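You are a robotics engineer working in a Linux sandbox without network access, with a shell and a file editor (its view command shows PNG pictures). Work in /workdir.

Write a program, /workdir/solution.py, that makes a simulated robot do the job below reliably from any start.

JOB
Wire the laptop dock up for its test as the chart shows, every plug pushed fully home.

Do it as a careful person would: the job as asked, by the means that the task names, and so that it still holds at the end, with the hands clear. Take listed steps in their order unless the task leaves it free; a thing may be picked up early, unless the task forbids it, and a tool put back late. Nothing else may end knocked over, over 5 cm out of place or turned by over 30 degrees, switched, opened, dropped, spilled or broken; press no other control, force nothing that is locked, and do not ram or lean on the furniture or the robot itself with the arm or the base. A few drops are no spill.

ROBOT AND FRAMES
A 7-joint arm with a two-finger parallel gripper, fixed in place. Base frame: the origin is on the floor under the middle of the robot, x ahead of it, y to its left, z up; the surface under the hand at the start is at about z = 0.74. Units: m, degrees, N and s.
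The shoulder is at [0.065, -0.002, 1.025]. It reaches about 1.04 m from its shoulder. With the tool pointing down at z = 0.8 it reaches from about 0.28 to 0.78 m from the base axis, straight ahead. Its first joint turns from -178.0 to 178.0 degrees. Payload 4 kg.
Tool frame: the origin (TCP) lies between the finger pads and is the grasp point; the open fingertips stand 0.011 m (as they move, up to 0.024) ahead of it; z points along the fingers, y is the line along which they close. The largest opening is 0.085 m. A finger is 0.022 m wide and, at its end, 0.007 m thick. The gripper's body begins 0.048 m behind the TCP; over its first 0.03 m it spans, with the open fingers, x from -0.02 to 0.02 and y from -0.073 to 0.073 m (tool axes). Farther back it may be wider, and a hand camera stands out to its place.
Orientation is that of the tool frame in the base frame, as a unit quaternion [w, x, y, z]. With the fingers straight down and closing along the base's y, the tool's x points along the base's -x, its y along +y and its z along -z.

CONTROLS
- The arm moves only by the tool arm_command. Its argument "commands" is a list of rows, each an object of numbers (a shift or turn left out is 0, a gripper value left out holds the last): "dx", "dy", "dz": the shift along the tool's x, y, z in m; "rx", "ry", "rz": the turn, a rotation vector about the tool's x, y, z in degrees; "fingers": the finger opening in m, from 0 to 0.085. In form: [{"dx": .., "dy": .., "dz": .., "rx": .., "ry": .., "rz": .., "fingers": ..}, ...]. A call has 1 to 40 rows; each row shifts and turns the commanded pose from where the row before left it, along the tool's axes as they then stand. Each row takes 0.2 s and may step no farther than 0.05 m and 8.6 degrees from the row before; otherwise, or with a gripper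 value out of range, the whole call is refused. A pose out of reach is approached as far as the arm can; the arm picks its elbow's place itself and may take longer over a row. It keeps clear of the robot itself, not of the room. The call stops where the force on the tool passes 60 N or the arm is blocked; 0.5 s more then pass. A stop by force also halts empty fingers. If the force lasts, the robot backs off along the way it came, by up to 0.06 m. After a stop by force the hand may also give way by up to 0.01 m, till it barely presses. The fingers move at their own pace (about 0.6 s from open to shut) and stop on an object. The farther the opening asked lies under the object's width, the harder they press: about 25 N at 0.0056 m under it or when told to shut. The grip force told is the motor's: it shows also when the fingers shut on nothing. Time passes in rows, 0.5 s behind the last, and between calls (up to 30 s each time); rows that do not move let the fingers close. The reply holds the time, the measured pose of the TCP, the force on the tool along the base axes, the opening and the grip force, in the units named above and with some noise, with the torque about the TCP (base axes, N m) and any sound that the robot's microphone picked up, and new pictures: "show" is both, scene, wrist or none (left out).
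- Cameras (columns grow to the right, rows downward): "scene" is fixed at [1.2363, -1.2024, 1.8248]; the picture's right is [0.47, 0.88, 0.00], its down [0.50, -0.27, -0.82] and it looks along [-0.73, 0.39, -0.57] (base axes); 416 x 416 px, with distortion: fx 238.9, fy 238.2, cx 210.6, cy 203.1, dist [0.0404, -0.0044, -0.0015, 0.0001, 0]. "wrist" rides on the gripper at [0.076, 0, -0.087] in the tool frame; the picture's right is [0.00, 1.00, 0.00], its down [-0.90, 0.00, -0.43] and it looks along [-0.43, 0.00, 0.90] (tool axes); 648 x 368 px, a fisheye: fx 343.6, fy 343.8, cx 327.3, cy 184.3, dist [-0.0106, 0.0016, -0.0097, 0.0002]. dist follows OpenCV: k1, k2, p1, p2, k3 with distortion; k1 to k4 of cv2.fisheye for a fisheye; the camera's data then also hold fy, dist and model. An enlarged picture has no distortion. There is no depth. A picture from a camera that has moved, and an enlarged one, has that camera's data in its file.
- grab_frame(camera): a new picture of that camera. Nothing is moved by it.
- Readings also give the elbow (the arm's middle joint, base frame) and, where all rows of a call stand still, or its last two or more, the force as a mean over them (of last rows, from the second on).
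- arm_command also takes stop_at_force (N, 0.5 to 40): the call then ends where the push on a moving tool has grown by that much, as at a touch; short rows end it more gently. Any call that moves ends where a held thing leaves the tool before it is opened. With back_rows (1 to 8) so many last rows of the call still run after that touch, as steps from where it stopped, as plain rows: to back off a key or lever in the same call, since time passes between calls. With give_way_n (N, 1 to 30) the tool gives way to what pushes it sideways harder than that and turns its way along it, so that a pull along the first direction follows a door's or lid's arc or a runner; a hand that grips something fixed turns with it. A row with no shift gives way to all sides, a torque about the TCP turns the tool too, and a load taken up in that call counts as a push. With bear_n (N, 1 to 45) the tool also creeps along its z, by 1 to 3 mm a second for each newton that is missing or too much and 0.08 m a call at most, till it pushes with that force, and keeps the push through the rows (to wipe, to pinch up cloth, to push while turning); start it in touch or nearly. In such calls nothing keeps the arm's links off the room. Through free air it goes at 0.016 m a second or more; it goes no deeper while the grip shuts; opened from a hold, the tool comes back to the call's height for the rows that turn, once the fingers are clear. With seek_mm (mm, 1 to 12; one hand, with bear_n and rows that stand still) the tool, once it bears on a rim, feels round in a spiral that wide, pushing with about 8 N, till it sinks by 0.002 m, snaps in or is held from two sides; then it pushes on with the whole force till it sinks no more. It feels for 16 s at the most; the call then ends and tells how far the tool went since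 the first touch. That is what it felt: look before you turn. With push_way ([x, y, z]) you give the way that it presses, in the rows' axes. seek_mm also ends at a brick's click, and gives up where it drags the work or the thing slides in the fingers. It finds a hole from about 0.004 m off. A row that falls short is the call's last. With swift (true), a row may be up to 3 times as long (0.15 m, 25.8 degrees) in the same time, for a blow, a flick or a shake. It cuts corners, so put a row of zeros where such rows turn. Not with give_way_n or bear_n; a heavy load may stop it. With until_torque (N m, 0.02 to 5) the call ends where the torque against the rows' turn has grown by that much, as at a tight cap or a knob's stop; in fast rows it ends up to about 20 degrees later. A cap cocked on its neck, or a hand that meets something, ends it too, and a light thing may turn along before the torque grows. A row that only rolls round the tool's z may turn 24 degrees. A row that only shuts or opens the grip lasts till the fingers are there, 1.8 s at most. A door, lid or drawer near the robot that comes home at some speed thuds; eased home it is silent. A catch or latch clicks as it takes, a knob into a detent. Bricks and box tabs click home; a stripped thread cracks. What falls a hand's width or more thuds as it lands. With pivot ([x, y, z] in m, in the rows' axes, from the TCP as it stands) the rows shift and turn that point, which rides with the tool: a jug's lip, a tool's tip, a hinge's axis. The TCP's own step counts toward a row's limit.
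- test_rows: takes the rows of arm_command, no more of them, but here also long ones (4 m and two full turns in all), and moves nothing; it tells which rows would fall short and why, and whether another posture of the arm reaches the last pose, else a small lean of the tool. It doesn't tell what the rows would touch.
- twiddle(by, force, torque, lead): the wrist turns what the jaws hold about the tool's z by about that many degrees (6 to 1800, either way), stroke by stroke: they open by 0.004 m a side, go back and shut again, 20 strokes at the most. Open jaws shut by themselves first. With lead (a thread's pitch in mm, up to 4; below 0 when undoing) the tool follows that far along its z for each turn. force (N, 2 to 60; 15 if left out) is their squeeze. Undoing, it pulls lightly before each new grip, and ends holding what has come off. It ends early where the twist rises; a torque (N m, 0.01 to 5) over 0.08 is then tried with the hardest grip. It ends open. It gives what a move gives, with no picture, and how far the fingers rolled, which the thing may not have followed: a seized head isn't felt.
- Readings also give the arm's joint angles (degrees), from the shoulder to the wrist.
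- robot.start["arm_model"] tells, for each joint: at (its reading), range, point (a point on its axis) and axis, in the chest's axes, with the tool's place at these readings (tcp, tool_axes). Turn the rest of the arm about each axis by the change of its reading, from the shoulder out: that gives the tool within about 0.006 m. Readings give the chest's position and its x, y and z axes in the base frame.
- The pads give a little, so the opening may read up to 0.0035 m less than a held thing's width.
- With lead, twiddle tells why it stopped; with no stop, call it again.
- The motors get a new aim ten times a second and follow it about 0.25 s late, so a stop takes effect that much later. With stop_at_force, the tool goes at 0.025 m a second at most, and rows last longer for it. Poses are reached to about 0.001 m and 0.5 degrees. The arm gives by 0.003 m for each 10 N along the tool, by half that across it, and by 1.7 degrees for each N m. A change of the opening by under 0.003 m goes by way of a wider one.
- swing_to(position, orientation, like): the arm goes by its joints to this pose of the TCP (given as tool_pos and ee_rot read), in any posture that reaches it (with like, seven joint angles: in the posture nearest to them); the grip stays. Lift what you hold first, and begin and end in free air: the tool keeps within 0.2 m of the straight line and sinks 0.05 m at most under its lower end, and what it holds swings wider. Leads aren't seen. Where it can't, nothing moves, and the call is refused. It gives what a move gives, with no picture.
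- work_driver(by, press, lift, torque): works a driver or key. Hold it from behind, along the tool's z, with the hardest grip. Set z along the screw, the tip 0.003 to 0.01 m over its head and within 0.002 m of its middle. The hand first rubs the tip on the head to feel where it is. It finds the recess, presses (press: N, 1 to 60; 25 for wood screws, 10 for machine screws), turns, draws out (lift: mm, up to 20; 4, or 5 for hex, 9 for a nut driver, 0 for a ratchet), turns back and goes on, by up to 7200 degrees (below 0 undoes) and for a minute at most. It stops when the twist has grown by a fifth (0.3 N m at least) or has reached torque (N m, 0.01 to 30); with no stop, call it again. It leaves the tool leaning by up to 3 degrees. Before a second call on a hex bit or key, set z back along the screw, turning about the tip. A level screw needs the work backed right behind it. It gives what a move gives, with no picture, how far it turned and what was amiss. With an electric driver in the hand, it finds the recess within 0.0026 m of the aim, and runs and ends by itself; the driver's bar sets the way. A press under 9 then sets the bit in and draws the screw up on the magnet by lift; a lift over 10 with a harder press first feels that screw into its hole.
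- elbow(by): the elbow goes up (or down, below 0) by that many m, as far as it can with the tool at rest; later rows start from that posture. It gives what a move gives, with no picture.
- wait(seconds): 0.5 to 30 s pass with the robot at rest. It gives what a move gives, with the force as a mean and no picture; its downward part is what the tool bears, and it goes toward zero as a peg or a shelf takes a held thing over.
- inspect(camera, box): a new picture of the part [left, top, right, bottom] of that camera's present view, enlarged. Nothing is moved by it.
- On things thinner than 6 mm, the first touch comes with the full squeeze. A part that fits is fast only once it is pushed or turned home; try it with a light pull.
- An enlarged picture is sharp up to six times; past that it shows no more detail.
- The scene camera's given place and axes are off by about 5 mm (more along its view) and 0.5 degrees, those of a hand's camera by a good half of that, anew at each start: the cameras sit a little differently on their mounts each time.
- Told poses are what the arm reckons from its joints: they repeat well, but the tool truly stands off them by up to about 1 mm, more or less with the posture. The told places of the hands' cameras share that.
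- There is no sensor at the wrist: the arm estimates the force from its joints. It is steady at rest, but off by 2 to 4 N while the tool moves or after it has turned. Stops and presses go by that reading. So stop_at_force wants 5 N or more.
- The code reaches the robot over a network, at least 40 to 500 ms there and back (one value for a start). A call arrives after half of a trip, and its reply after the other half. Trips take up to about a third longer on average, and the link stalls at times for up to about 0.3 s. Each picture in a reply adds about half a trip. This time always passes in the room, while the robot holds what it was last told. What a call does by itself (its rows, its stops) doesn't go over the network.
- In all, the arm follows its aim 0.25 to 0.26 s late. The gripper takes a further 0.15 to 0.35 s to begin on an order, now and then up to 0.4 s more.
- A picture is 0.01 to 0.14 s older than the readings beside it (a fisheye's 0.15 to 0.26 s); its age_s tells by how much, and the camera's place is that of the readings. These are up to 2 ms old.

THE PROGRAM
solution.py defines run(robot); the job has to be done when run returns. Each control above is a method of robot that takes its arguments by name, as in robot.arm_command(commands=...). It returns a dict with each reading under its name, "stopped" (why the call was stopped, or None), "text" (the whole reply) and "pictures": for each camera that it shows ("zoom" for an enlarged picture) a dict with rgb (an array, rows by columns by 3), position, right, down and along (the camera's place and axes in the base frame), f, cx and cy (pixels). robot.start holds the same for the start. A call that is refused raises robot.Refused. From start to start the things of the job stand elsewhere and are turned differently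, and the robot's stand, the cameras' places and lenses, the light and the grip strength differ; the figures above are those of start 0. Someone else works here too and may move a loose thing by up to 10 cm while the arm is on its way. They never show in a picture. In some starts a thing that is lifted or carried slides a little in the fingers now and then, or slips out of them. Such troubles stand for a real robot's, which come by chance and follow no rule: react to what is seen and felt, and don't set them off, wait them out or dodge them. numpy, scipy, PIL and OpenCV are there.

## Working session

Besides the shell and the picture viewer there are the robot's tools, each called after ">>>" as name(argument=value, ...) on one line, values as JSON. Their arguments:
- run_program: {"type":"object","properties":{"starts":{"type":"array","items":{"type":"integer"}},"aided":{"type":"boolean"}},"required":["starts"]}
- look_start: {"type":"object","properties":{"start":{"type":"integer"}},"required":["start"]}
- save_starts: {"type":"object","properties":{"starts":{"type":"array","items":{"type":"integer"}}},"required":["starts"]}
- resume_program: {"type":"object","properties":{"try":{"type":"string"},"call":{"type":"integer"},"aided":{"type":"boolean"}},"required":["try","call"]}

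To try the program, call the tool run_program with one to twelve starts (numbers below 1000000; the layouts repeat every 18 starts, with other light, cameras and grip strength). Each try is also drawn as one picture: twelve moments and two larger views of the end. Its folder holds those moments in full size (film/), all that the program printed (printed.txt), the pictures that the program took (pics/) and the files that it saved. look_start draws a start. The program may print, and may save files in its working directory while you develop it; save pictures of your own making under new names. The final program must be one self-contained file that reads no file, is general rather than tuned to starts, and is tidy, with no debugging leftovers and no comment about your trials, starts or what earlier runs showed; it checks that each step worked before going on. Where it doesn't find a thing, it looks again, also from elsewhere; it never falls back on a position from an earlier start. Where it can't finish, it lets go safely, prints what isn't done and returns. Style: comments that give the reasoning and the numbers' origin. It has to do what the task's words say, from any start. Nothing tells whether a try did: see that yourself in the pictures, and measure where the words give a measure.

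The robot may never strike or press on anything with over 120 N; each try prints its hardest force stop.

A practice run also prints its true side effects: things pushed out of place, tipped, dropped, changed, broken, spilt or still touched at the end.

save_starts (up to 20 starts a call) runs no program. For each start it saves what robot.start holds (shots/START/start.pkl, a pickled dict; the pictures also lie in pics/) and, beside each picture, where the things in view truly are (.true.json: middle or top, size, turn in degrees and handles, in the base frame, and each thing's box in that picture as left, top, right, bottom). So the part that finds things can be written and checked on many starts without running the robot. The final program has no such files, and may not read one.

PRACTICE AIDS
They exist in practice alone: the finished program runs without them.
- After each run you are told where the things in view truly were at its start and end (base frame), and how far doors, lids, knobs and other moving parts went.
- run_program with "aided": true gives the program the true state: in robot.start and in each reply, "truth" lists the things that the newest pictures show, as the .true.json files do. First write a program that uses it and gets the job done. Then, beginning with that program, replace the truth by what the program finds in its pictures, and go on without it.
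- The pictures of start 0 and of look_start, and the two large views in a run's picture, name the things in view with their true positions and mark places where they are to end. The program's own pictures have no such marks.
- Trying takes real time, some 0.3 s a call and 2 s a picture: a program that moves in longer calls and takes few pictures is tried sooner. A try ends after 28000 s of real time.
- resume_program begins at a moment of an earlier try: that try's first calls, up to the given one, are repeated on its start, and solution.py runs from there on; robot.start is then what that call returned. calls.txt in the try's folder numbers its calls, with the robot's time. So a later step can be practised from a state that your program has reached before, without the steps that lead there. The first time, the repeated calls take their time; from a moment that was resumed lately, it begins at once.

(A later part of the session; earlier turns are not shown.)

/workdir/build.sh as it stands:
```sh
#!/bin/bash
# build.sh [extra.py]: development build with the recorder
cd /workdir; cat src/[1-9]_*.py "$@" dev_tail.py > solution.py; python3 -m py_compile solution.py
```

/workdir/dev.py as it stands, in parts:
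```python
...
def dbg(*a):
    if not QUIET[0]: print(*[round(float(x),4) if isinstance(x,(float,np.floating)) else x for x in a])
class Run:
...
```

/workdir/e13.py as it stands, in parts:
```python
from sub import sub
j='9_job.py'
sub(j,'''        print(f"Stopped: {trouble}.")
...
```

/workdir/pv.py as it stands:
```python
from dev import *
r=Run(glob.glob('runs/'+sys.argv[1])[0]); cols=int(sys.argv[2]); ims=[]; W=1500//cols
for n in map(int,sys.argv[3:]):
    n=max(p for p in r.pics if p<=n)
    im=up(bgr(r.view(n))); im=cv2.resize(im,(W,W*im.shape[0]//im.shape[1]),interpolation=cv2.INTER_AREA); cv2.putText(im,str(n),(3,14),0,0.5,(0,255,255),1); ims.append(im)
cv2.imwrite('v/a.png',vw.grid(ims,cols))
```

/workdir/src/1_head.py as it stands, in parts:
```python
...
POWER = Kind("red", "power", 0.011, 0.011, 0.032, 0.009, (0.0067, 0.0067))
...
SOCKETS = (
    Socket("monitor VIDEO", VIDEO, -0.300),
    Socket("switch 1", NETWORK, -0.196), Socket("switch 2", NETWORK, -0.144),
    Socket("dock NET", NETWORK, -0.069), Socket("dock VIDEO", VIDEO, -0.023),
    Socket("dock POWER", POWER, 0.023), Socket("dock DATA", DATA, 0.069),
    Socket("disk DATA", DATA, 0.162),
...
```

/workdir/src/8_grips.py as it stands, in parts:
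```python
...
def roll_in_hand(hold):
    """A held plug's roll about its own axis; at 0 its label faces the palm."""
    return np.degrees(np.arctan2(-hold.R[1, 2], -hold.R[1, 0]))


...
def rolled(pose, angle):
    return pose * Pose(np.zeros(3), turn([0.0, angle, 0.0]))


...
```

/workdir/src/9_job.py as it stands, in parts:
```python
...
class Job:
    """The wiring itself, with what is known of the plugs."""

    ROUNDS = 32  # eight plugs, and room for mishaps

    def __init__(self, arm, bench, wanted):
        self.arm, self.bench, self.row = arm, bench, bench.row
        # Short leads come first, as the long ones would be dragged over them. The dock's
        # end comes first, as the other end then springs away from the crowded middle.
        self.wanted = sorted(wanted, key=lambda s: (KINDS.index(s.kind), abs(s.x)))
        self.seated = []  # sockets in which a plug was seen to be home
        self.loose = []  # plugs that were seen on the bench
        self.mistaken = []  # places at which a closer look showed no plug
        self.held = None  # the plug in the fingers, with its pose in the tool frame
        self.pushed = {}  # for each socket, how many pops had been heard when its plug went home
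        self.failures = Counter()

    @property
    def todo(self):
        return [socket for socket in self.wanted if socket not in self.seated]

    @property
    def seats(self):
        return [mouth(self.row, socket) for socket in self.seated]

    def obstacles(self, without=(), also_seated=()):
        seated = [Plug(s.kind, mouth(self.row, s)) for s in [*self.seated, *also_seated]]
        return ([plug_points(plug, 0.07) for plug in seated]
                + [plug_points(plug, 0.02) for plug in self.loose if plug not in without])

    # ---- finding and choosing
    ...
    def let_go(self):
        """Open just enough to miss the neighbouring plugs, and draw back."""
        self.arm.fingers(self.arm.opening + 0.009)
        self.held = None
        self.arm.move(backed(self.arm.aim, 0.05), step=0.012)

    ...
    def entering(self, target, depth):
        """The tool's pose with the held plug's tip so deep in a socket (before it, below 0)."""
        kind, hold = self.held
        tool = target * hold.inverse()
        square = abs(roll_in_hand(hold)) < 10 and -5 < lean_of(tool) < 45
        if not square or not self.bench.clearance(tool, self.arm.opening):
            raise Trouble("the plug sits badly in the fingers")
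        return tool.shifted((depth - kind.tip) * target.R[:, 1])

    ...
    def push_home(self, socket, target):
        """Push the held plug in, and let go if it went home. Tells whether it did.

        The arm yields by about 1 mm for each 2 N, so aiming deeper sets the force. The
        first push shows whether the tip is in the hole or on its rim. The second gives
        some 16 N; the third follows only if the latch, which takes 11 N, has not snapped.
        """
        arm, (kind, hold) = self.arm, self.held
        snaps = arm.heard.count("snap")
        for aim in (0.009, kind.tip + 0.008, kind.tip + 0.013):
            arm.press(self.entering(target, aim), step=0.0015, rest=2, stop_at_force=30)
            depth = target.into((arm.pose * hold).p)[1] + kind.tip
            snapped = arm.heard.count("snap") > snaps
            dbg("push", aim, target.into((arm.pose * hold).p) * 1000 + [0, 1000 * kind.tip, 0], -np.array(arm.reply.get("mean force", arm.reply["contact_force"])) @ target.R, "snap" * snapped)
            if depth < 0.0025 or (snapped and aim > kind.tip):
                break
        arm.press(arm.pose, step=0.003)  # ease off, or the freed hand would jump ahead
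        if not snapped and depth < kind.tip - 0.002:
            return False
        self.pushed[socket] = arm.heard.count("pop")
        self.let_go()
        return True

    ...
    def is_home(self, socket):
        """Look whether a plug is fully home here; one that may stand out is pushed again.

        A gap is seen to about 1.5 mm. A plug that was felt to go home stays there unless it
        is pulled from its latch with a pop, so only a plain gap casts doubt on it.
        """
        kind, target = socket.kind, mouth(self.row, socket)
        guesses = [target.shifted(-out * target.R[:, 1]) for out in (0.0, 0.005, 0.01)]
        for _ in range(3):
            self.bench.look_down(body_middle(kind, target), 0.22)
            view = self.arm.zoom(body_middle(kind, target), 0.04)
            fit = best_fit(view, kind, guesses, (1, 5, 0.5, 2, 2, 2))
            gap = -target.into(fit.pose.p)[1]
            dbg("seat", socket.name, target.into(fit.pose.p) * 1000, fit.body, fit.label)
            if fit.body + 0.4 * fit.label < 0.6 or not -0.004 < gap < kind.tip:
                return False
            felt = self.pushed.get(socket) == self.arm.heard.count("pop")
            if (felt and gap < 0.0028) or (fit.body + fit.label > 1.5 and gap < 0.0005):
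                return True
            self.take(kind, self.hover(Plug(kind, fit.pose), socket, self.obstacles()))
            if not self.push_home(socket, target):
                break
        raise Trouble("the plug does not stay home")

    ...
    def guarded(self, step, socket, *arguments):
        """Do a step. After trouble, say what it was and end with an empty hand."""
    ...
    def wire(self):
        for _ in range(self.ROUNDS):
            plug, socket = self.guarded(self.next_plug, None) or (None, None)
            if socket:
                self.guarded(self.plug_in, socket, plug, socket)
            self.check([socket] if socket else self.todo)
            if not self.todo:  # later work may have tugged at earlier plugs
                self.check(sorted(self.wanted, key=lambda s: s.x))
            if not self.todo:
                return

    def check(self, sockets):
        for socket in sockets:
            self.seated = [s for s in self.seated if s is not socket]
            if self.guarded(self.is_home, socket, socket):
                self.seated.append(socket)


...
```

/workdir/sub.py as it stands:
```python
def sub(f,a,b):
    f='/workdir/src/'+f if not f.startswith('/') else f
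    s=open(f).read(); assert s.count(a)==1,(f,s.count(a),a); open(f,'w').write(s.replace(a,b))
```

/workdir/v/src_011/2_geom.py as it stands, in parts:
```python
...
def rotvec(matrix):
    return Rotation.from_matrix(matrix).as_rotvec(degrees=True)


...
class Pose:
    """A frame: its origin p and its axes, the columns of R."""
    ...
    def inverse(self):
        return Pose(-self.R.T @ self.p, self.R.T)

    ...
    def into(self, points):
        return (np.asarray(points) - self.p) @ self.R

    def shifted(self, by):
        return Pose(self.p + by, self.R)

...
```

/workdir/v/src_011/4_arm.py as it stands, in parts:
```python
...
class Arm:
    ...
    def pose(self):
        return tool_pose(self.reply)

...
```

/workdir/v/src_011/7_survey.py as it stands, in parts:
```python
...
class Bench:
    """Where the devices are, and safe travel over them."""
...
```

```bash
cd /workdir && cat lg.sh mkresume.py; ./lg.sh runs/018_start1 170 | awk -F'[][]' '$2>=385' | head -70; cat runs/018_start1/printed.txt | head -30
```

```text
#!/bin/bash
# compact log
sed -e 's/ee_rot: [^;]*; //; s/wrist_torque: [^;]*; //; s/joint angles: [^;]*//; s/; joints allow a turn[^;]*//; s/arm_command //; s/contact_force/F/; s/gripper_width/w/; s/finger_force/ff/; s/tool_pos: //; s/time_s/t/; s/; it has an f.*//' "$1/log.txt" | cut -c1-${2:-260}
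# python3 mkresume.py RUN -> resume.py (development only)
from dev import *
r=Run('runs/'+sys.argv[1])
open('resume.py','w').write(f'''

_MODEL = {r.start["arm_model"]!r}
_plain_run, _wire = run, Job.wire
def _w(self):
    self.check(sorted(self.wanted, key=lambda s: s.x)); self.ROUNDS = 10; _wire(self)
def _f(self):
    self.row = Pose({r.row.p.tolist()}, {r.row.R.tolist()})
    self.arm.mount_error = Pose({r.err.p.tolist()}, {r.err.R.tolist()}); self.arm.white = np.array({r.white.tolist()})
    dbg("ROW", self.row.p, self.heading, self.arm.mount_error.p, rotvec(self.arm.mount_error.R), self.arm.white)
Job.wire, Bench.find = _w, _f
Bench.wanted_sockets = lambda self: [s for s in SOCKETS if s.name not in ("switch 1", "supply 12 V")]
def run(robot):
    robot.start.setdefault("arm_model", _MODEL)
    robot.start["pictures"] = robot.grab_frame(camera="wrist")["pictures"]
    _pickle.dump(robot.start, open("c000.pkl", "wb"))
    _plain_run(robot)
''')
311 inspect rows=0 {'camera': 'wrist', 'box': [427, 81, 537, 191]} :: 4.36 times
# [385] seat supply 19 V [-0.9871  2.3832 -0.251 ] 0.9167 1.0
# [387] loose [('red', 2.23, [0.002, -0.027], 54)]
# [387] options [('dock POWER', 14.1)]
# [389] close red [0.3776 0.3488 0.745 ] [ 0.0171 -0.0347  0.0053] [ 13.1023 -27.2627  49.2288] 0.8137 1.0
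# [390] leads [-76. -74. -72. -70. -68. -66. -54. -52. -50. -48. -46. -44.  -6.  -4.  -2.  -0.   2.   4.   6.  10.  12.  16.  18.  20.  22.  24.  26.  28.  30.  32.] 0.0 
# [390] grip [0.3743 0.3235 0.7692] 11.3214 0.0356 [-0.0155  0.      0.0297] 20.2392
# [393] TROUBLE dock POWER the plug sits badly in the fingers
# [399] seat dock POWER [-0.004  -7.5341  0.0022] 0.0 0.1765
# [401] loose [('red', 1.71, [0.012, -0.054], 28)]
# [401] options [('dock POWER', 4.5)]
# [403] close red [0.3637 0.3226 0.7449] [ 0.0206 -0.0672  0.0051] [  9.3829 -37.0477  25.0984] 1.0 1.0
# [404] leads [-48. -46. -44. -42.] 0.0 0.0 True
# [404] grip [0.3573 0.3038 0.7714] -0.2682 0.0244 [-0.0165 -0.      0.0257] 4.7255
# [407] TROUBLE dock POWER the fingers did not shut on the plug alone
# [411] seat dock POWER [-0.0025  3.9281  0.0069] 0.0 0.1471
# [413] loose [('red', 1.96, [0.014, -0.053], 28)]
# [413] options [('dock POWER', 6.3)]
# [415] close red [0.3634 0.324  0.7447] [ 0.0203 -0.066   0.005 ] [ 10.2527 -36.9268  28.4484] 1.0 1.0
# [416] leads [-52. -50. -48. -46. -44.  36.  38.  40.] 0.0 0.0 True
# [416] grip [0.3572 0.3015 0.7689] 1.1358 0.0244 [-0.0161  0.      0.026 ] 12.458
# [419] TROUBLE dock POWER the plug sits badly in the fingers
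# [425] seat dock POWER [-0.0053  3.9796  0.0071] 0.0 0.1471
# [427] loose [('red', 2.09, [0.013, -0.06], 26)]
# [427] options [('dock POWER', 7.4)]
# [429] close red [0.3579 0.3192 0.7446] [ 0.0193 -0.0735  0.0048] [  9.5989 -36.888   26.5557] 1.0 1.0
# [430] leads [-52. -50. -48. -46. -44.] 0.0 0.0 True
# [430] grip [0.3509 0.2968 0.7689] 0.9655 0.0244 [-0.0161  0.      0.026 ] 12.4909
# [433] TROUBLE dock POWER the plug sits badly in the fingers
# [439] seat dock POWER [-0.0129  3.8082  0.0067] 0.0 0.1765
# [441] loose [('red', 1.96, [0.014, -0.059], 25)]
# [441] options [('dock POWER', 8.9)]
# [443] close red [0.3597 0.3184 0.745 ] [ 0.0208 -0.0729  0.0052] [  9.4024 -37.012   25.34  ] 0.9907 1.0
# [444] leads [-48. -46. -44. -42.] 0.0 0.0 True
# [444] grip [0.3534 0.2996 0.7714] -0.5 0.0244 [-0.0165  0.      0.0257] 4.674
# [447] TROUBLE dock POWER the fingers did not shut on the plug alone
# [451] seat dock POWER [-0.0176  3.6287  0.0066] 0.0 0.1765
# [453] loose [('red', 1.95, [0.015, -0.057], 27)]
# [453] options [('dock POWER', 10.4)]
# [455] close red [0.3619 0.3188 0.7446] [ 0.0227 -0.0709  0.0048] [ 10.0458 -37.248   27.3882] 1.0 1.0
# [456] leads [-52. -50. -48. -46. -44.] 0.0 0.0 True
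# [456] grip [0.3553 0.2963 0.7689] 1.0405 0.0244 [-0.0161  0.      0.026 ] 12.5344
# [459] TROUBLE dock POWER the plug sits badly in the fingers
# [465] seat dock POWER [-0.0011  3.7145  0.0065] 0.0 0.1471
# [467] loose [('red', 1.92, [0.013, -0.059], 27)]
# [467] options [('dock POWER', 11.9)]
# [469] close red [0.3586 0.3198 0.7444] [ 0.0199 -0.0723  0.0046] [ 10.3558 -37.173   28.6624] 1.0 1.0
# [470] leads [-52. -50. -48. -46. -44.] 0.0 0.0 True
# [470] grip [0.3523 0.2971 0.7689] 1.0812 0.0244 [-0.0161  0.      0.026 ] 12.4178
# [473] TROUBLE dock POWER the plug sits badly in the fingers
# [479] seat dock POWER [-0.0119  3.8446  0.007 ] 0.0 0.1765
# [481] loose [('red', 1.75, [0.012, -0.06], 27)]
# [481] options [('dock POWER', 13.4)]
# [483] close red [0.36   0.318  0.7445] [ 0.021  -0.0732  0.0046] [  9.079  -36.8079  24.0885] 1.0 1.0
# [484] leads [-48. -46. -44. -42.] 0.0 0.0 True
# [484] grip [0.3532 0.2989 0.7714] -0.5 0.0244 [-0.0165  0.      0.0257] 4.8281
# [490] hold red [ 0.3356  0.3329 -1.3833] [-0.1087 -0.0152  0.0171] 0.1818 0.9118
# [490] socket [-0.4728 -0.      0.8869]
# [492] push 0.009 [ 0.1744  1.6304 -0.4325] [-0.8472 -1.1323 -0.2   ] 
# [494] TROUBLE dock POWER the plug has slipped out of the fingers
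# [498] seat dock POWER [ 0.0124 -2.8493  0.0028] 0.0185 0.1471
# [500] loose [('red', 1.68, [0.007, -0.009], 28)]
# [502] loose [('red', 1.68, [0.007, -0.009], 28)]
# [504] loose [('red', 1.68, [0.007, -0.009], 28)]
# [506] loose [('red', 2.03, [0.009, -0.009], 29)]
# [506] options [('dock POWER', 24.2)]
# [508] close red [0.3916 0.3584 0.7451] [ 0.0155 -0.0219  0.0055] [  9.4897 -37.3997  27.4403] 1.0 1.0
# [509] leads [-56. -54. -52. -50. -48. -46. -18. -16. -14. -12.  -6.  -4.  -2.   0.   2.   4.   6.   8.  10.  12.  14.  16.  18.  20.] 0.0 -0.037 False
# [509] grip [0.3804 0.3226 0.7694] 9.7773 0.0244 [-0.0258  0.      0.0335] 19.9883
# [512] TROUBLE dock POWER the fingers did not shut on the plug alone
[fault] dock NET ('front',)
dock NET: the plug has slipped out of the fingers.
[fault] disk DATA ('pull', 0.005)
disk DATA: the fingers did not shut on the plug alone.
[fault] monitor VIDEO ('throw', -0.04, -0.018, -61, -20)
monitor VIDEO: the plug has slipped out of the fingers.
[fault] supply 19 V ('throw', -0.002, 0.026, -62, 48)
supply 19 V: the plug has slipped out of the fingers.
[fault] dock POWER ('throw', 0.021, -0.003, -27, 32)
dock POWER: the plug has slipped out of the fingers.
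[fault] dock VIDEO ('throw', 0.053, 0.025, 65, 39)
dock VIDEO: the plug has slipped out of the fingers.
[fault] switch 2 ('throw', 0.045, -0.013, -40, 48)
switch 2: the plug has slipped out of the fingers.
dock POWER: the plug sits badly in the fingers.
dock POWER: the fingers did not shut on the plug alone.
dock POWER: the plug sits badly in the fingers.
dock POWER: the plug sits badly in the fingers.
dock POWER: the fingers did not shut on the plug alone.
dock POWER: the plug sits badly in the fingers.
dock POWER: the plug sits badly in the fingers.
dock POWER: the plug has slipped out of the fingers.
dock POWER: the fingers did not shut on the plug alone.
dock POWER: the plug sits badly in the fingers.
dock POWER: the fingers did not shut on the plug alone.
dock POWER: the plug sits badly in the fingers.
dock POWER: the plug sits badly in the fingers.
dock POWER: the fingers did not shut on the plug alone.
dock POWER: the plug sits badly in the fingers.
dock POWER: the plug sits badly in the fingers.
```

```bash
cd /workdir && cp -r src v/src_018 && python3 - <<'EOF'
from sub import sub
sub('9_job.py','''        self.pushed = {}  # for each socket, how many pops had been heard when its plug went home
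''','''        self.pushed = {}  # for each socket, how many pops had been heard when its plug went home
        self.flush = {}  # and the gap that a picture showed just after that
''')
sub('9_job.py','''        self.pushed[socket] = arm.heard.count("pop")
        self.let_go()
''','''        self.pushed[socket] = self.pops
        self.flush.pop(socket, None)
        self.let_go()
''')
sub('9_job.py','''    def obstacles(self,''','''    @property
    def pops(self):
        """How often a plug was heard to be pulled from its latch."""
        return self.arm.heard.count("pop")

    def obstacles(self,''')
sub('9_job.py','''        A gap is seen to about 1.5 mm. A plug that was felt to go home stays there unless it
        is pulled from its latch with a pop, so only a plain gap casts doubt on it.
        """''','''        A gap is seen to about 1.5 mm, its growth since the push to 0.6 mm. The latch holds a
        plug square to 0.4 degrees; out of the latch, the lead pulls it askew by several.
        After a pop one of the plugs must be out, so there is less leeway.
        """''')
sub('9_job.py','''            gap = -target.into(fit.pose.p)[1]
            dbg("seat", socket.name, target.into(fit.pose.p) * 1000, fit.body, fit.label)
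''','''            gap, skew = -target.into(fit.pose.p)[1], rotvec(target.R.T @ fit.pose.R)[2]
            dbg("seat", socket.name, target.into(fit.pose.p) * 1000, skew, fit.body, fit.label)
''')
sub('9_job.py','''            felt = self.pushed.get(socket) == self.arm.heard.count("pop")
            if (felt and gap < 0.0028) or (fit.body + fit.label > 1.5 and gap < 0.0005):
                return True
''','''            if socket in self.pushed:
                growth = gap - self.flush.setdefault(socket, min(gap, 0.0015))
                leeway = 1.2 if self.pushed[socket] == self.pops else 0.6
                if 1000 * growth < leeway and abs(skew) < leeway:  # mm and degrees
                    return True
''')
sub('9_job.py','''        for _ in range(self.ROUNDS):
            plug, socket = self.guarded(self.next_plug, None) or (None, None)
            if socket:
                self.guarded(self.plug_in, socket, plug, socket)
            self.check([socket] if socket else self.todo)
            if not self.todo:  # later work may have tugged at earlier plugs
                self.check(sorted(self.wanted, key=lambda s: s.x))
            if not self.todo:
                return
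''','''        for _ in range(self.ROUNDS):
            if self.todo:
                plug, socket = self.guarded(self.next_plug, None) or (None, None)
                if socket:
                    self.guarded(self.plug_in, socket, plug, socket)
                self.check([socket] if socket else self.todo)
            if not self.todo:  # later work may have tugged at earlier plugs
                pops = self.pops
                self.check(sorted(self.wanted, key=lambda s: s.x))
                if not self.todo and self.pops == pops:
                    return
''')
EOF
cat > mkresume.py <<'EOF'
# python3 mkresume.py RUN [todo socket names, comma separated] [failures] -> resume.py (development only)
from dev import *
r=Run('runs/'+sys.argv[1]); todo=sys.argv[2].split(',') if len(sys.argv)>2 else []; fails=int(sys.argv[3]) if len(sys.argv)>3 else 0
open('resume.py','w').write(f'''

_MODEL = {r.start["arm_model"]!r}
_plain_run, _wire = run, Job.wire
def _w(self):
    self.seated = [s for s in self.wanted if s.name not in {todo!r}]
    self.pushed = {{s: 0 for s in self.seated}}
    for s in self.todo: self.failures[s] = {fails}
    self.ROUNDS = 8; _wire(self)
def _f(self):
    self.row = Pose({r.row.p.tolist()}, {r.row.R.tolist()})
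    self.arm.mount_error = Pose({r.err.p.tolist()}, {r.err.R.tolist()}); self.arm.white = np.array({r.white.tolist()})
    dbg("ROW", self.row.p, self.heading, self.arm.mount_error.p, rotvec(self.arm.mount_error.R), self.arm.white)
Job.wire, Bench.find = _w, _f
Bench.wanted_sockets = lambda self: [s for s in SOCKETS if s.name not in ("switch 1", "supply 12 V")]
def run(robot):
    robot.start.setdefault("arm_model", _MODEL)
    robot.start["pictures"] = robot.grab_frame(camera="wrist")["pictures"]
    _pickle.dump(robot.start, open("c000.pkl", "wb"))
    _plain_run(robot)
''')
EOF
tail -2 runs/009_start4/calls.txt | cut -c1-200; tail -2 runs/018_start11/calls.txt| cut -c1-200; tail -2 runs/018_start2/calls.txt| cut -c1-200; python3 mkresume.py 009_start4 && ./build.sh resume.py; python3 t19.py | tail -30
```

```text
392 838.2 s inspect
393 839.7 s arm_command
309 696.3 s inspect
310 700.9 s arm_command
326 685.1 s inspect
327 689.4 s arm_command
011_start30 143 yellow roll -14 pitch -0 yaw 10 y -0.032 dw 0.2 
015_start28 34 red roll 13 pitch 0 yaw 57 y -0.037 dw 0.1 0.2 -0.9 -0.2 -0.5 0.1 -0.0 1.0 1.0
018_start1 246 yellow roll -13 pitch -0 yaw -0 y -0.026 dw -0.2 0.8 -0.4 0.2 -1.7 0.0 -0.0 1.0 1.0
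011_start30 309 blue roll 12 pitch 0 yaw -15 y -0.046 dw -16.0 

013_start28 58 black roll 1 pitch 0 yaw -76 y -0.095 dw 0.1
011_start28 211 black roll 1 pitch 1 yaw -76 y -0.095 dw 0.1
011_start35 91 yellow roll 0 pitch 0 yaw -59 y -0.134 dw 0.1
009_start5 98 blue roll -0 pitch 0 yaw -58 y -0.109 dw 0.0
018_start0 319 black roll 0 pitch -3 yaw -57 y -0.127 dw 0.0
015_start28 34 red roll 13 pitch 0 yaw 57 y -0.037 dw 0.1
011_start30 76 yellow roll -0 pitch -0 yaw 56 y -0.096 dw 0.2
010_start30 54 yellow roll 0 pitch -0 yaw 56 y -0.097 dw 0.2
011_start23 262 blue roll 0 pitch 0 yaw -56 y -0.110 dw 0.0
009_start12 59 yellow roll -0 pitch -0 yaw 56 y -0.097 dw -0.2
011_start25 75 yellow roll -0 pitch -0 yaw 54 y -0.094 dw 0.3
011_start28 266 black roll 0 pitch 0 yaw -53 y -0.155 dw 0.1
018_start0 332 black roll -4 pitch -5 yaw -53 y -0.118 dw 0.4
011_start15 68 yellow roll -0 pitch -0 yaw 51 y -0.083 dw -0.2
010_start15 54 yellow roll -0 pitch -0 yaw 51 y -0.084 dw -0.2
018_start1 392 red roll -29 pitch 0 yaw 50 y -0.035 dw 1.7
009_start2 60 yellow roll 0 pitch -0 yaw 50 y -0.080 dw -0.2
011_start28 50 yellow roll -0 pitch -0 yaw 50 y -0.087 dw 0.3
018_start2 89 yellow roll -0 pitch -0 yaw 49 y -0.081 dw -0.2
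011_start25 231 blue roll 0 pitch -0 yaw -49 y -0.104 dw 0.0
010_start28 57 yellow roll -0 pitch -0 yaw 49 y -0.086 dw 0.3
009_start10 62 yellow roll -0 pitch -0 yaw 48 y -0.081 dw 0.1
011_start35 232 blue roll 0 pitch 0 yaw -48 y -0.099 dw -0.1
018_start4 234 black roll 0 pitch -4 yaw -45 y -0.126 dw 0.0
011_start28 191 black roll 0 pitch -0 yaw -43 y -0.133 dw 0.1
```

>>> resume_program(try="009_start4", call=393, aided=true)

```text
start 4: the program ran to its end; ended at 951 s after 50 calls; force stops 0; side effects: none; picture: runs/019_start4/film.png
truly, at the start (base frame, m): yellow network lead middle [0.332, 0.401, 0.743]; yellow network plug middle [0.348, 0.477, 0.746], turned -40.0 degrees; yellow network plug middle [0.405, 0.429, 0.746], turned -40.0 degrees; black video lead middle [0.23, 0.373, 0.742]; black video plug middle [0.253, 0.544, 0.745], turned -61.0 degrees; black video plug middle [0.387, 0.302, 0.745], turned -60.0 degrees; blue data lead middle [0.429, 0.184, 0.743]; blue data plug middle [0.433, 0.267, 0.745], turned -37.0 degrees; blue data plug middle [0.507, 0.211, 0.745], turned -37.0 degrees; red power lead middle [0.391, 0.17, 0.731]; red power plug middle [0.374, 0.347, 0.746], turned -50.0 degrees; red power plug middle [0.564, 0.124, 0.746], turned -48.0 degrees; blue banded hard disk middle [0.718, -0.049, 0.796], turned -45.0 degrees; red banded hard disk middle [0.747, -0.078, 0.796], turned -45.0 degrees; grooved wall middle [0.698, -0.172, 0.771], turned -45.0 degrees; yellow banded hard disk middle [0.777, -0.108, 0.796], turned -45.0 degrees
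truly, at the end (base frame, m): yellow network lead middle [0.367, 0.427, 0.777]; yellow network plug middle [0.39, 0.501, 0.782], turned -45.0 degrees; yellow network plug middle [0.442, 0.448, 0.783], turned -45.0 degrees; black video lead middle [0.374, 0.444, 0.778]; black video plug middle [0.276, 0.608, 0.782], turned -45.0 degrees; black video plug middle [0.471, 0.412, 0.782], turned -46.0 degrees; blue data lead middle [0.522, 0.266, 0.777]; blue data plug middle [0.537, 0.347, 0.782], turned -45.0 degrees; blue data plug middle [0.603, 0.281, 0.782], turned -45.0 degrees; red power lead middle [0.531, 0.223, 0.771]; red power plug middle [0.504, 0.38, 0.782], turned -45.0 degrees; red power plug middle [0.711, 0.173, 0.782], turned -45.0 degrees; wiring chart middle [0.708, 0.475, 0.915], turned -37.0 degrees
All eight plugs are home.
```

```bash
cd /workdir && python3 t19.py | head -45; ./lg.sh runs/019* 170 | grep '^#'
```

```text
549
013_start28 42 black roll 55 pitch 6 yaw 5 y -0.168 dw -8.9 
018_start1 589 red roll -40 pitch 1 yaw 28 y -0.072 dw 4.5 
018_start1 549 red roll -40 pitch 1 yaw 30 y -0.072 dw 4.5 
018_start1 563 red roll -40 pitch 1 yaw 27 y -0.073 dw 4.5 
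018_start1 603 red roll -40 pitch 1 yaw 29 y -0.071 dw 4.5 
018_start1 577 red roll -40 pitch 1 yaw 24 y -0.073 dw -8.2 
018_start1 617 red roll -40 pitch 1 yaw 25 y -0.074 dw 0.6 0.4 -0.2 -1.2 -0.1 -0.0 -0.0 0.2 0.9
018_start1 537 red roll -39 pitch 1 yaw 26 y -0.073 dw -9.7 
018_start1 523 red roll -39 pitch -0 yaw 38 y -0.019 dw 2.2 
018_start1 511 red roll -38 pitch -0 yaw 29 y -0.022 dw -11.0 
018_start1 458 red roll -38 pitch 1 yaw 29 y -0.071 dw 4.5 
018_start1 472 red roll -38 pitch 0 yaw 30 y -0.072 dw 4.5 
018_start1 418 red roll -38 pitch 0 yaw 30 y -0.066 dw 4.3 
018_start1 406 red roll -38 pitch 1 yaw 26 y -0.067 dw -8.6 
018_start1 446 red roll -38 pitch 1 yaw 27 y -0.073 dw -8.6 
018_start1 432 red roll -38 pitch 0 yaw 28 y -0.073 dw 4.5 
018_start1 486 red roll -38 pitch 1 yaw 25 y -0.073 dw 0.6 0.3 0.3 -1.4 -0.1 -0.0 0.0 0.2 0.9
011_start28 336 red roll -37 pitch 1 yaw 6 y -0.120 dw 4.3 
017_start28 35 red roll -37 pitch 1 yaw 7 y -0.121 dw 0.1 -0.0 -1.7 0.0 0.0 0.1 -0.2 1.0 1.0
011_start28 172 red roll -37 pitch 1 yaw 7 y -0.121 dw 4.3 
011_start28 249 red roll -36 pitch 1 yaw 6 y -0.121 dw 4.3 
011_start28 302 red roll -36 pitch 1 yaw 5 y -0.122 dw -11.0 
014_start28 80 red roll 33 pitch 0 yaw 3 y -0.166 dw 4.3 
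011_start28 232 red roll 32 pitch 0 yaw 3 y -0.166 dw 4.3 
011_start28 319 red roll 32 pitch 1 yaw 4 y -0.165 dw 4.3 
011_start28 348 red roll 32 pitch 1 yaw 4 y -0.165 dw 0.1 0.0 -0.5 -0.2 -1.7 0.0 -0.1 1.0 1.0
011_start28 285 red roll 32 pitch 1 yaw 3 y -0.166 dw -11.0 
018_start1 392 red roll -29 pitch 0 yaw 50 y -0.035 dw 1.7 
010_start21 28 yellow roll 22 pitch 0 yaw 2 y -0.070 dw 0.1 -0.5 -1.4 -1.6 -1.1 0.1 -0.2 0.9 1.0
010_start35 60 yellow roll -22 pitch 0 yaw -4 y -0.054 dw 0.1 0.3 -1.3 -1.6 -1.7 0.1 -0.2 0.8 1.0
009_start3 40 yellow roll 22 pitch 0 yaw 2 y -0.070 dw 0.0 -0.1 -1.5 -0.8 -2.4 -0.1 0.1 1.0 1.0
011_start21 46 yellow roll 22 pitch 0 yaw 2 y -0.070 dw 0.1 -0.5 -1.4 -1.8 -1.3 0.1 -0.3 0.9 1.0
018_start3 27 yellow roll 22 pitch 0 yaw 2 y -0.069 dw 0.0 -0.5 -2.1 -0.8 -0.9 0.1 -0.2 0.8 1.0
008_start17 224 yellow roll -18 pitch 0 yaw -3 y -0.056 dw 0.2 -0.3 -3.5 -0.3 -0.4 0.0 -0.1 0.2 0.5
018_start9 169 yellow roll -17 pitch -9 yaw 5 y -0.067 dw 0.2 -1.3 -1.6 -1.1 -4.0 -0.1 -0.0 1.0 1.0
018_start5 341 yellow roll -16 pitch 0 yaw -9 y -0.024 dw 0.4 -0.3 -0.5 1.5 1.3 -0.1 0.1 1.0 1.0
018_start6 340 yellow roll -15 pitch 0 yaw -19 y -0.017 dw 0.1 0.6 3.3 -2.0 -3.4 0.1 -0.1 0.9 1.0
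009_start5 56 yellow roll -15 pitch -0 yaw 2 y -0.050 dw 0.4 0.3 -1.6 -1.5 -3.1 -0.1 0.2 1.0 1.0
011_start23 124 yellow roll -14 pitch 0 yaw 3 y -0.049 dw 0.2 
011_start23 180 yellow roll -14 pitch -0 yaw -1 y -0.024 dw 0.2 -0.1 -1.3 -0.6 -0.8 -0.2 0.2 0.9 1.0
011_start30 239 yellow roll -14 pitch -0 yaw 11 y -0.033 dw 0.6 -0.6 -1.9 1.1 -1.4 -0.2 0.4 0.6 1.0
011_start30 143 yellow roll -14 pitch -0 yaw 10 y -0.032 dw 0.2 
015_start28 34 red roll 13 pitch 0 yaw 57 y -0.037 dw 0.1 0.2 -0.9 -0.2 -0.5 0.1 -0.0 1.0 1.0
018_start1 246 yellow roll -13 pitch -0 yaw -0 y -0.026 dw -0.2 0.8 -0.4 0.2 -1.7 0.0 -0.0 1.0 1.0
# [1] ROW [0.4984 0.407  0.7381] 45.0608 [0.0034 0.0003 0.0031] [-0.2647  0.234   0.0576] [0.9842 1.0221 0.9937]
# [8] seat monitor VIDEO [ 0.3927 -0.4866 -0.0331] 6.7191 0.9603 1.0
# [9] grip [0.2729 0.6017 0.8017] 0.0 0.0291 [-0.0161  0.      0.0258] 12.0653
# [12] push 0.009 [0.341  8.169  0.0421] [-2.1744  3.3257 -0.84  ] 
# [13] push 0.017 [0.1097 9.8024 0.0786] [-3.679  11.4025 -4.5   ] 
# [14] push 0.022 [-0.0131  9.9643 -0.1002] [-8.2623 23.5413 -7.49  ] 
# [19] seat monitor VIDEO [-0.4337  0.5985  0.0996] 0.0422 0.9365 1.0
# [21] seat switch 2 [-0.4233  0.3483 -0.1685] -0.1543 0.9905 1.0
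# [23] seat dock NET [-0.3392  0.6665 -0.0011] -0.2161 0.8762 1.0
# [25] seat dock VIDEO [-0.898  -0.5523  0.0089] -0.3588 0.873 1.0
# [27] seat dock POWER [ 0.1054 -0.6241  0.0096] -2.601 0.6944 0.9706
# [28] grip [0.4987 0.3759 0.802 ] 0.0 0.0202 [-0.0161 -0.      0.026 ] 12.0226
# [31] push 0.009 [0.2885 8.0215 0.2698] [-0.2998  4.0238  0.85  ] 
# [32] push 0.017 [ 0.503   9.2824 -0.0415] [-1.4059 14.5325 -4.43  ] 
# [33] push 0.022 [ 0.3137 10.2212 -1.5849] [-2.613  23.1181 -7.11  ] 
# [38] seat dock POWER [-0.5384  0.1881 -0.143 ] -0.0625 1.0 1.0
# [40] seat dock DATA [-0.3482  0.1183 -0.2765] -0.0163 0.9914 1.0
# [42] seat disk DATA [-0.4165  0.137  -0.2483] 0.0012 1.0 1.0
# [49] seat supply 19 V [-0.5567  0.3094 -0.1638] -0.0872 1.0 1.0
# [50] real seconds 95.7158 cpu 3.5496
```

```bash
cd /workdir && python3 - <<'EOF'
from sub import sub
sub('9_job.py','''        kind, hold = self.held
        tool = target * hold.inverse()
        square =''','''        kind, hold = self.held
        if kind is POWER and self.stubborn:
            hold = rolled(hold, -roll_in_hand(hold))
        tool = target * hold.inverse()
        square =''')
sub('9_job.py','''    ROUNDS = 32 ''','''    stubborn = True
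    ROUNDS = 32 ''')
sub('9_job.py','''        guesses = [target.shifted(-out * target.R[:, 1]) for out in (0.0, 0.005, 0.01)]
''','''        guesses = [rolled(target, roll).shifted(-out * target.R[:, 1]) for out in (0.0, 0.005, 0.01) for roll in (0, -37)]
''')
EOF
python3 mkresume.py 018_start1 "dock POWER" 0 && ./build.sh resume.py
```

```text
(no output)
```

>>> resume_program(try="018_start1", call=425, aided=true)

```text
start 1: the program ran to its end; ended at 958 s after 37 calls; force stops 0; side effects: none; picture: runs/020_start1/film.png
truly, at the start (base frame, m): yellow network lead middle [0.187, 0.4, 0.743]; yellow network plug middle [0.242, 0.455, 0.746], turned -74.0 degrees; yellow network plug middle [0.263, 0.383, 0.746], turned -74.0 degrees; black video lead middle [0.159, 0.366, 0.742]; black video plug middle [0.142, 0.538, 0.745], turned -47.0 degrees; black video plug middle [0.329, 0.334, 0.745], turned -47.0 degrees; blue data lead middle [0.403, 0.17, 0.743]; blue data plug middle [0.424, 0.25, 0.745], turned -49.0 degrees; blue data plug middle [0.485, 0.179, 0.745], turned -49.0 degrees; red power lead middle [0.336, 0.129, 0.742]; red power plug middle [0.373, 0.305, 0.745], turned -66.0 degrees; red power plug middle [0.491, 0.037, 0.745], turned -66.0 degrees; wiring chart middle [0.559, 0.489, 0.915], turned -46.0 degrees
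truly, at the end (base frame, m): yellow network lead middle [0.262, 0.391, 0.776]; yellow network plug middle [0.283, 0.466, 0.782], turned -45.0 degrees; yellow network plug middle [0.336, 0.413, 0.782], turned -45.0 degrees; black video lead middle [0.199, 0.4, 0.756]; black video plug middle [0.17, 0.573, 0.782], turned -45.0 degrees; black video plug middle [0.365, 0.376, 0.782], turned -45.0 degrees; blue data lead middle [0.415, 0.231, 0.777]; blue data plug middle [0.431, 0.312, 0.782], turned -45.0 degrees; blue data plug middle [0.496, 0.246, 0.782], turned -45.0 degrees; red power lead middle [0.432, 0.212, 0.765]; red power plug middle [0.398, 0.345, 0.782], turned -46.0 degrees; red power plug middle [0.605, 0.137, 0.782], turned -46.0 degrees; wiring chart middle [0.559, 0.489, 0.915], turned -46.0 degrees
All eight plugs are home.
```

```bash
cd /workdir && ./lg.sh runs/020* 170 | grep '^#' | head -60
```

```text
# [1] ROW [0.3915 0.3695 0.7396] 44.9347 [-0.0022 -0.004  -0.0021] [-0.0851 -0.0154 -0.0254] [1.0096 1.0255 0.9649]
# [3] loose [('red', 2.05, [0.012, -0.06], 26)]
# [3] options [('dock POWER', 1.4)]
# [5] close red [0.3577 0.3193 0.7445] [ 0.0191 -0.0735  0.0048] [  9.6423 -36.9     26.5006] 1.0 1.0
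# [6] leads [-52. -50. -48. -46. -44.] 0.0 0.0 True
# [6] grip [0.3507 0.2969 0.7689] 0.9712 0.0244 [-0.0161  0.      0.026 ] 12.5442
# [12] hold red [ 0.0697  0.0362 -0.045 ] [ 0.06   -0.0185  0.2356] 0.8929 1.0
# [12] socket [-0.408  -0.      0.3369]
# [14] push 0.009 [-0.3783  4.9026  0.2086] [-2.533   7.5561 -2.76  ] 
# [15] push 0.017 [-0.4005 10.1146 -0.8458] [ 1.0093 14.0089 -0.49  ] snap
# [20] seat dock POWER [-0.8745  1.3427 -0.6135] 0.1706 0.9813 1.0
# [22] seat monitor VIDEO [-0.7233  1.6409  0.1115] 0.1192 0.8413 1.0
# [24] seat switch 2 [-0.3415  1.3706  0.0185] 0.1425 1.0 1.0
# [26] seat dock NET [-0.5024  1.3876  0.0115] 0.1257 1.0 1.0
# [28] seat dock VIDEO [-0.2734  0.5238  0.0925] -0.0726 0.8571 1.0
# [30] seat dock POWER [-0.7081  1.4107 -0.5108] 0.1475 0.9813 1.0
# [32] seat dock DATA [-0.4294  1.4046 -0.2444] 0.2242 0.9914 1.0
# [34] seat disk DATA [-0.8651  1.7802 -0.1414] 0.0438 1.0 1.0
# [36] seat supply 19 V [-0.9853  2.2874 -0.217 ] -0.4337 0.9074 1.0
# [37] real seconds 90.8908 cpu 4.4439
```

```bash
cd /workdir && python3 pv.py 020_start1 3 12 20 30; ls runs/020_start1/film
```

```text
00_0s.png
01_39s.png
02_76s.png
03_116s.png
04_164s.png
05_234s.png
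06_296s.png
07_411s.png
08_567s.png
09_705s.png
10_827s.png
11_958s.png
```

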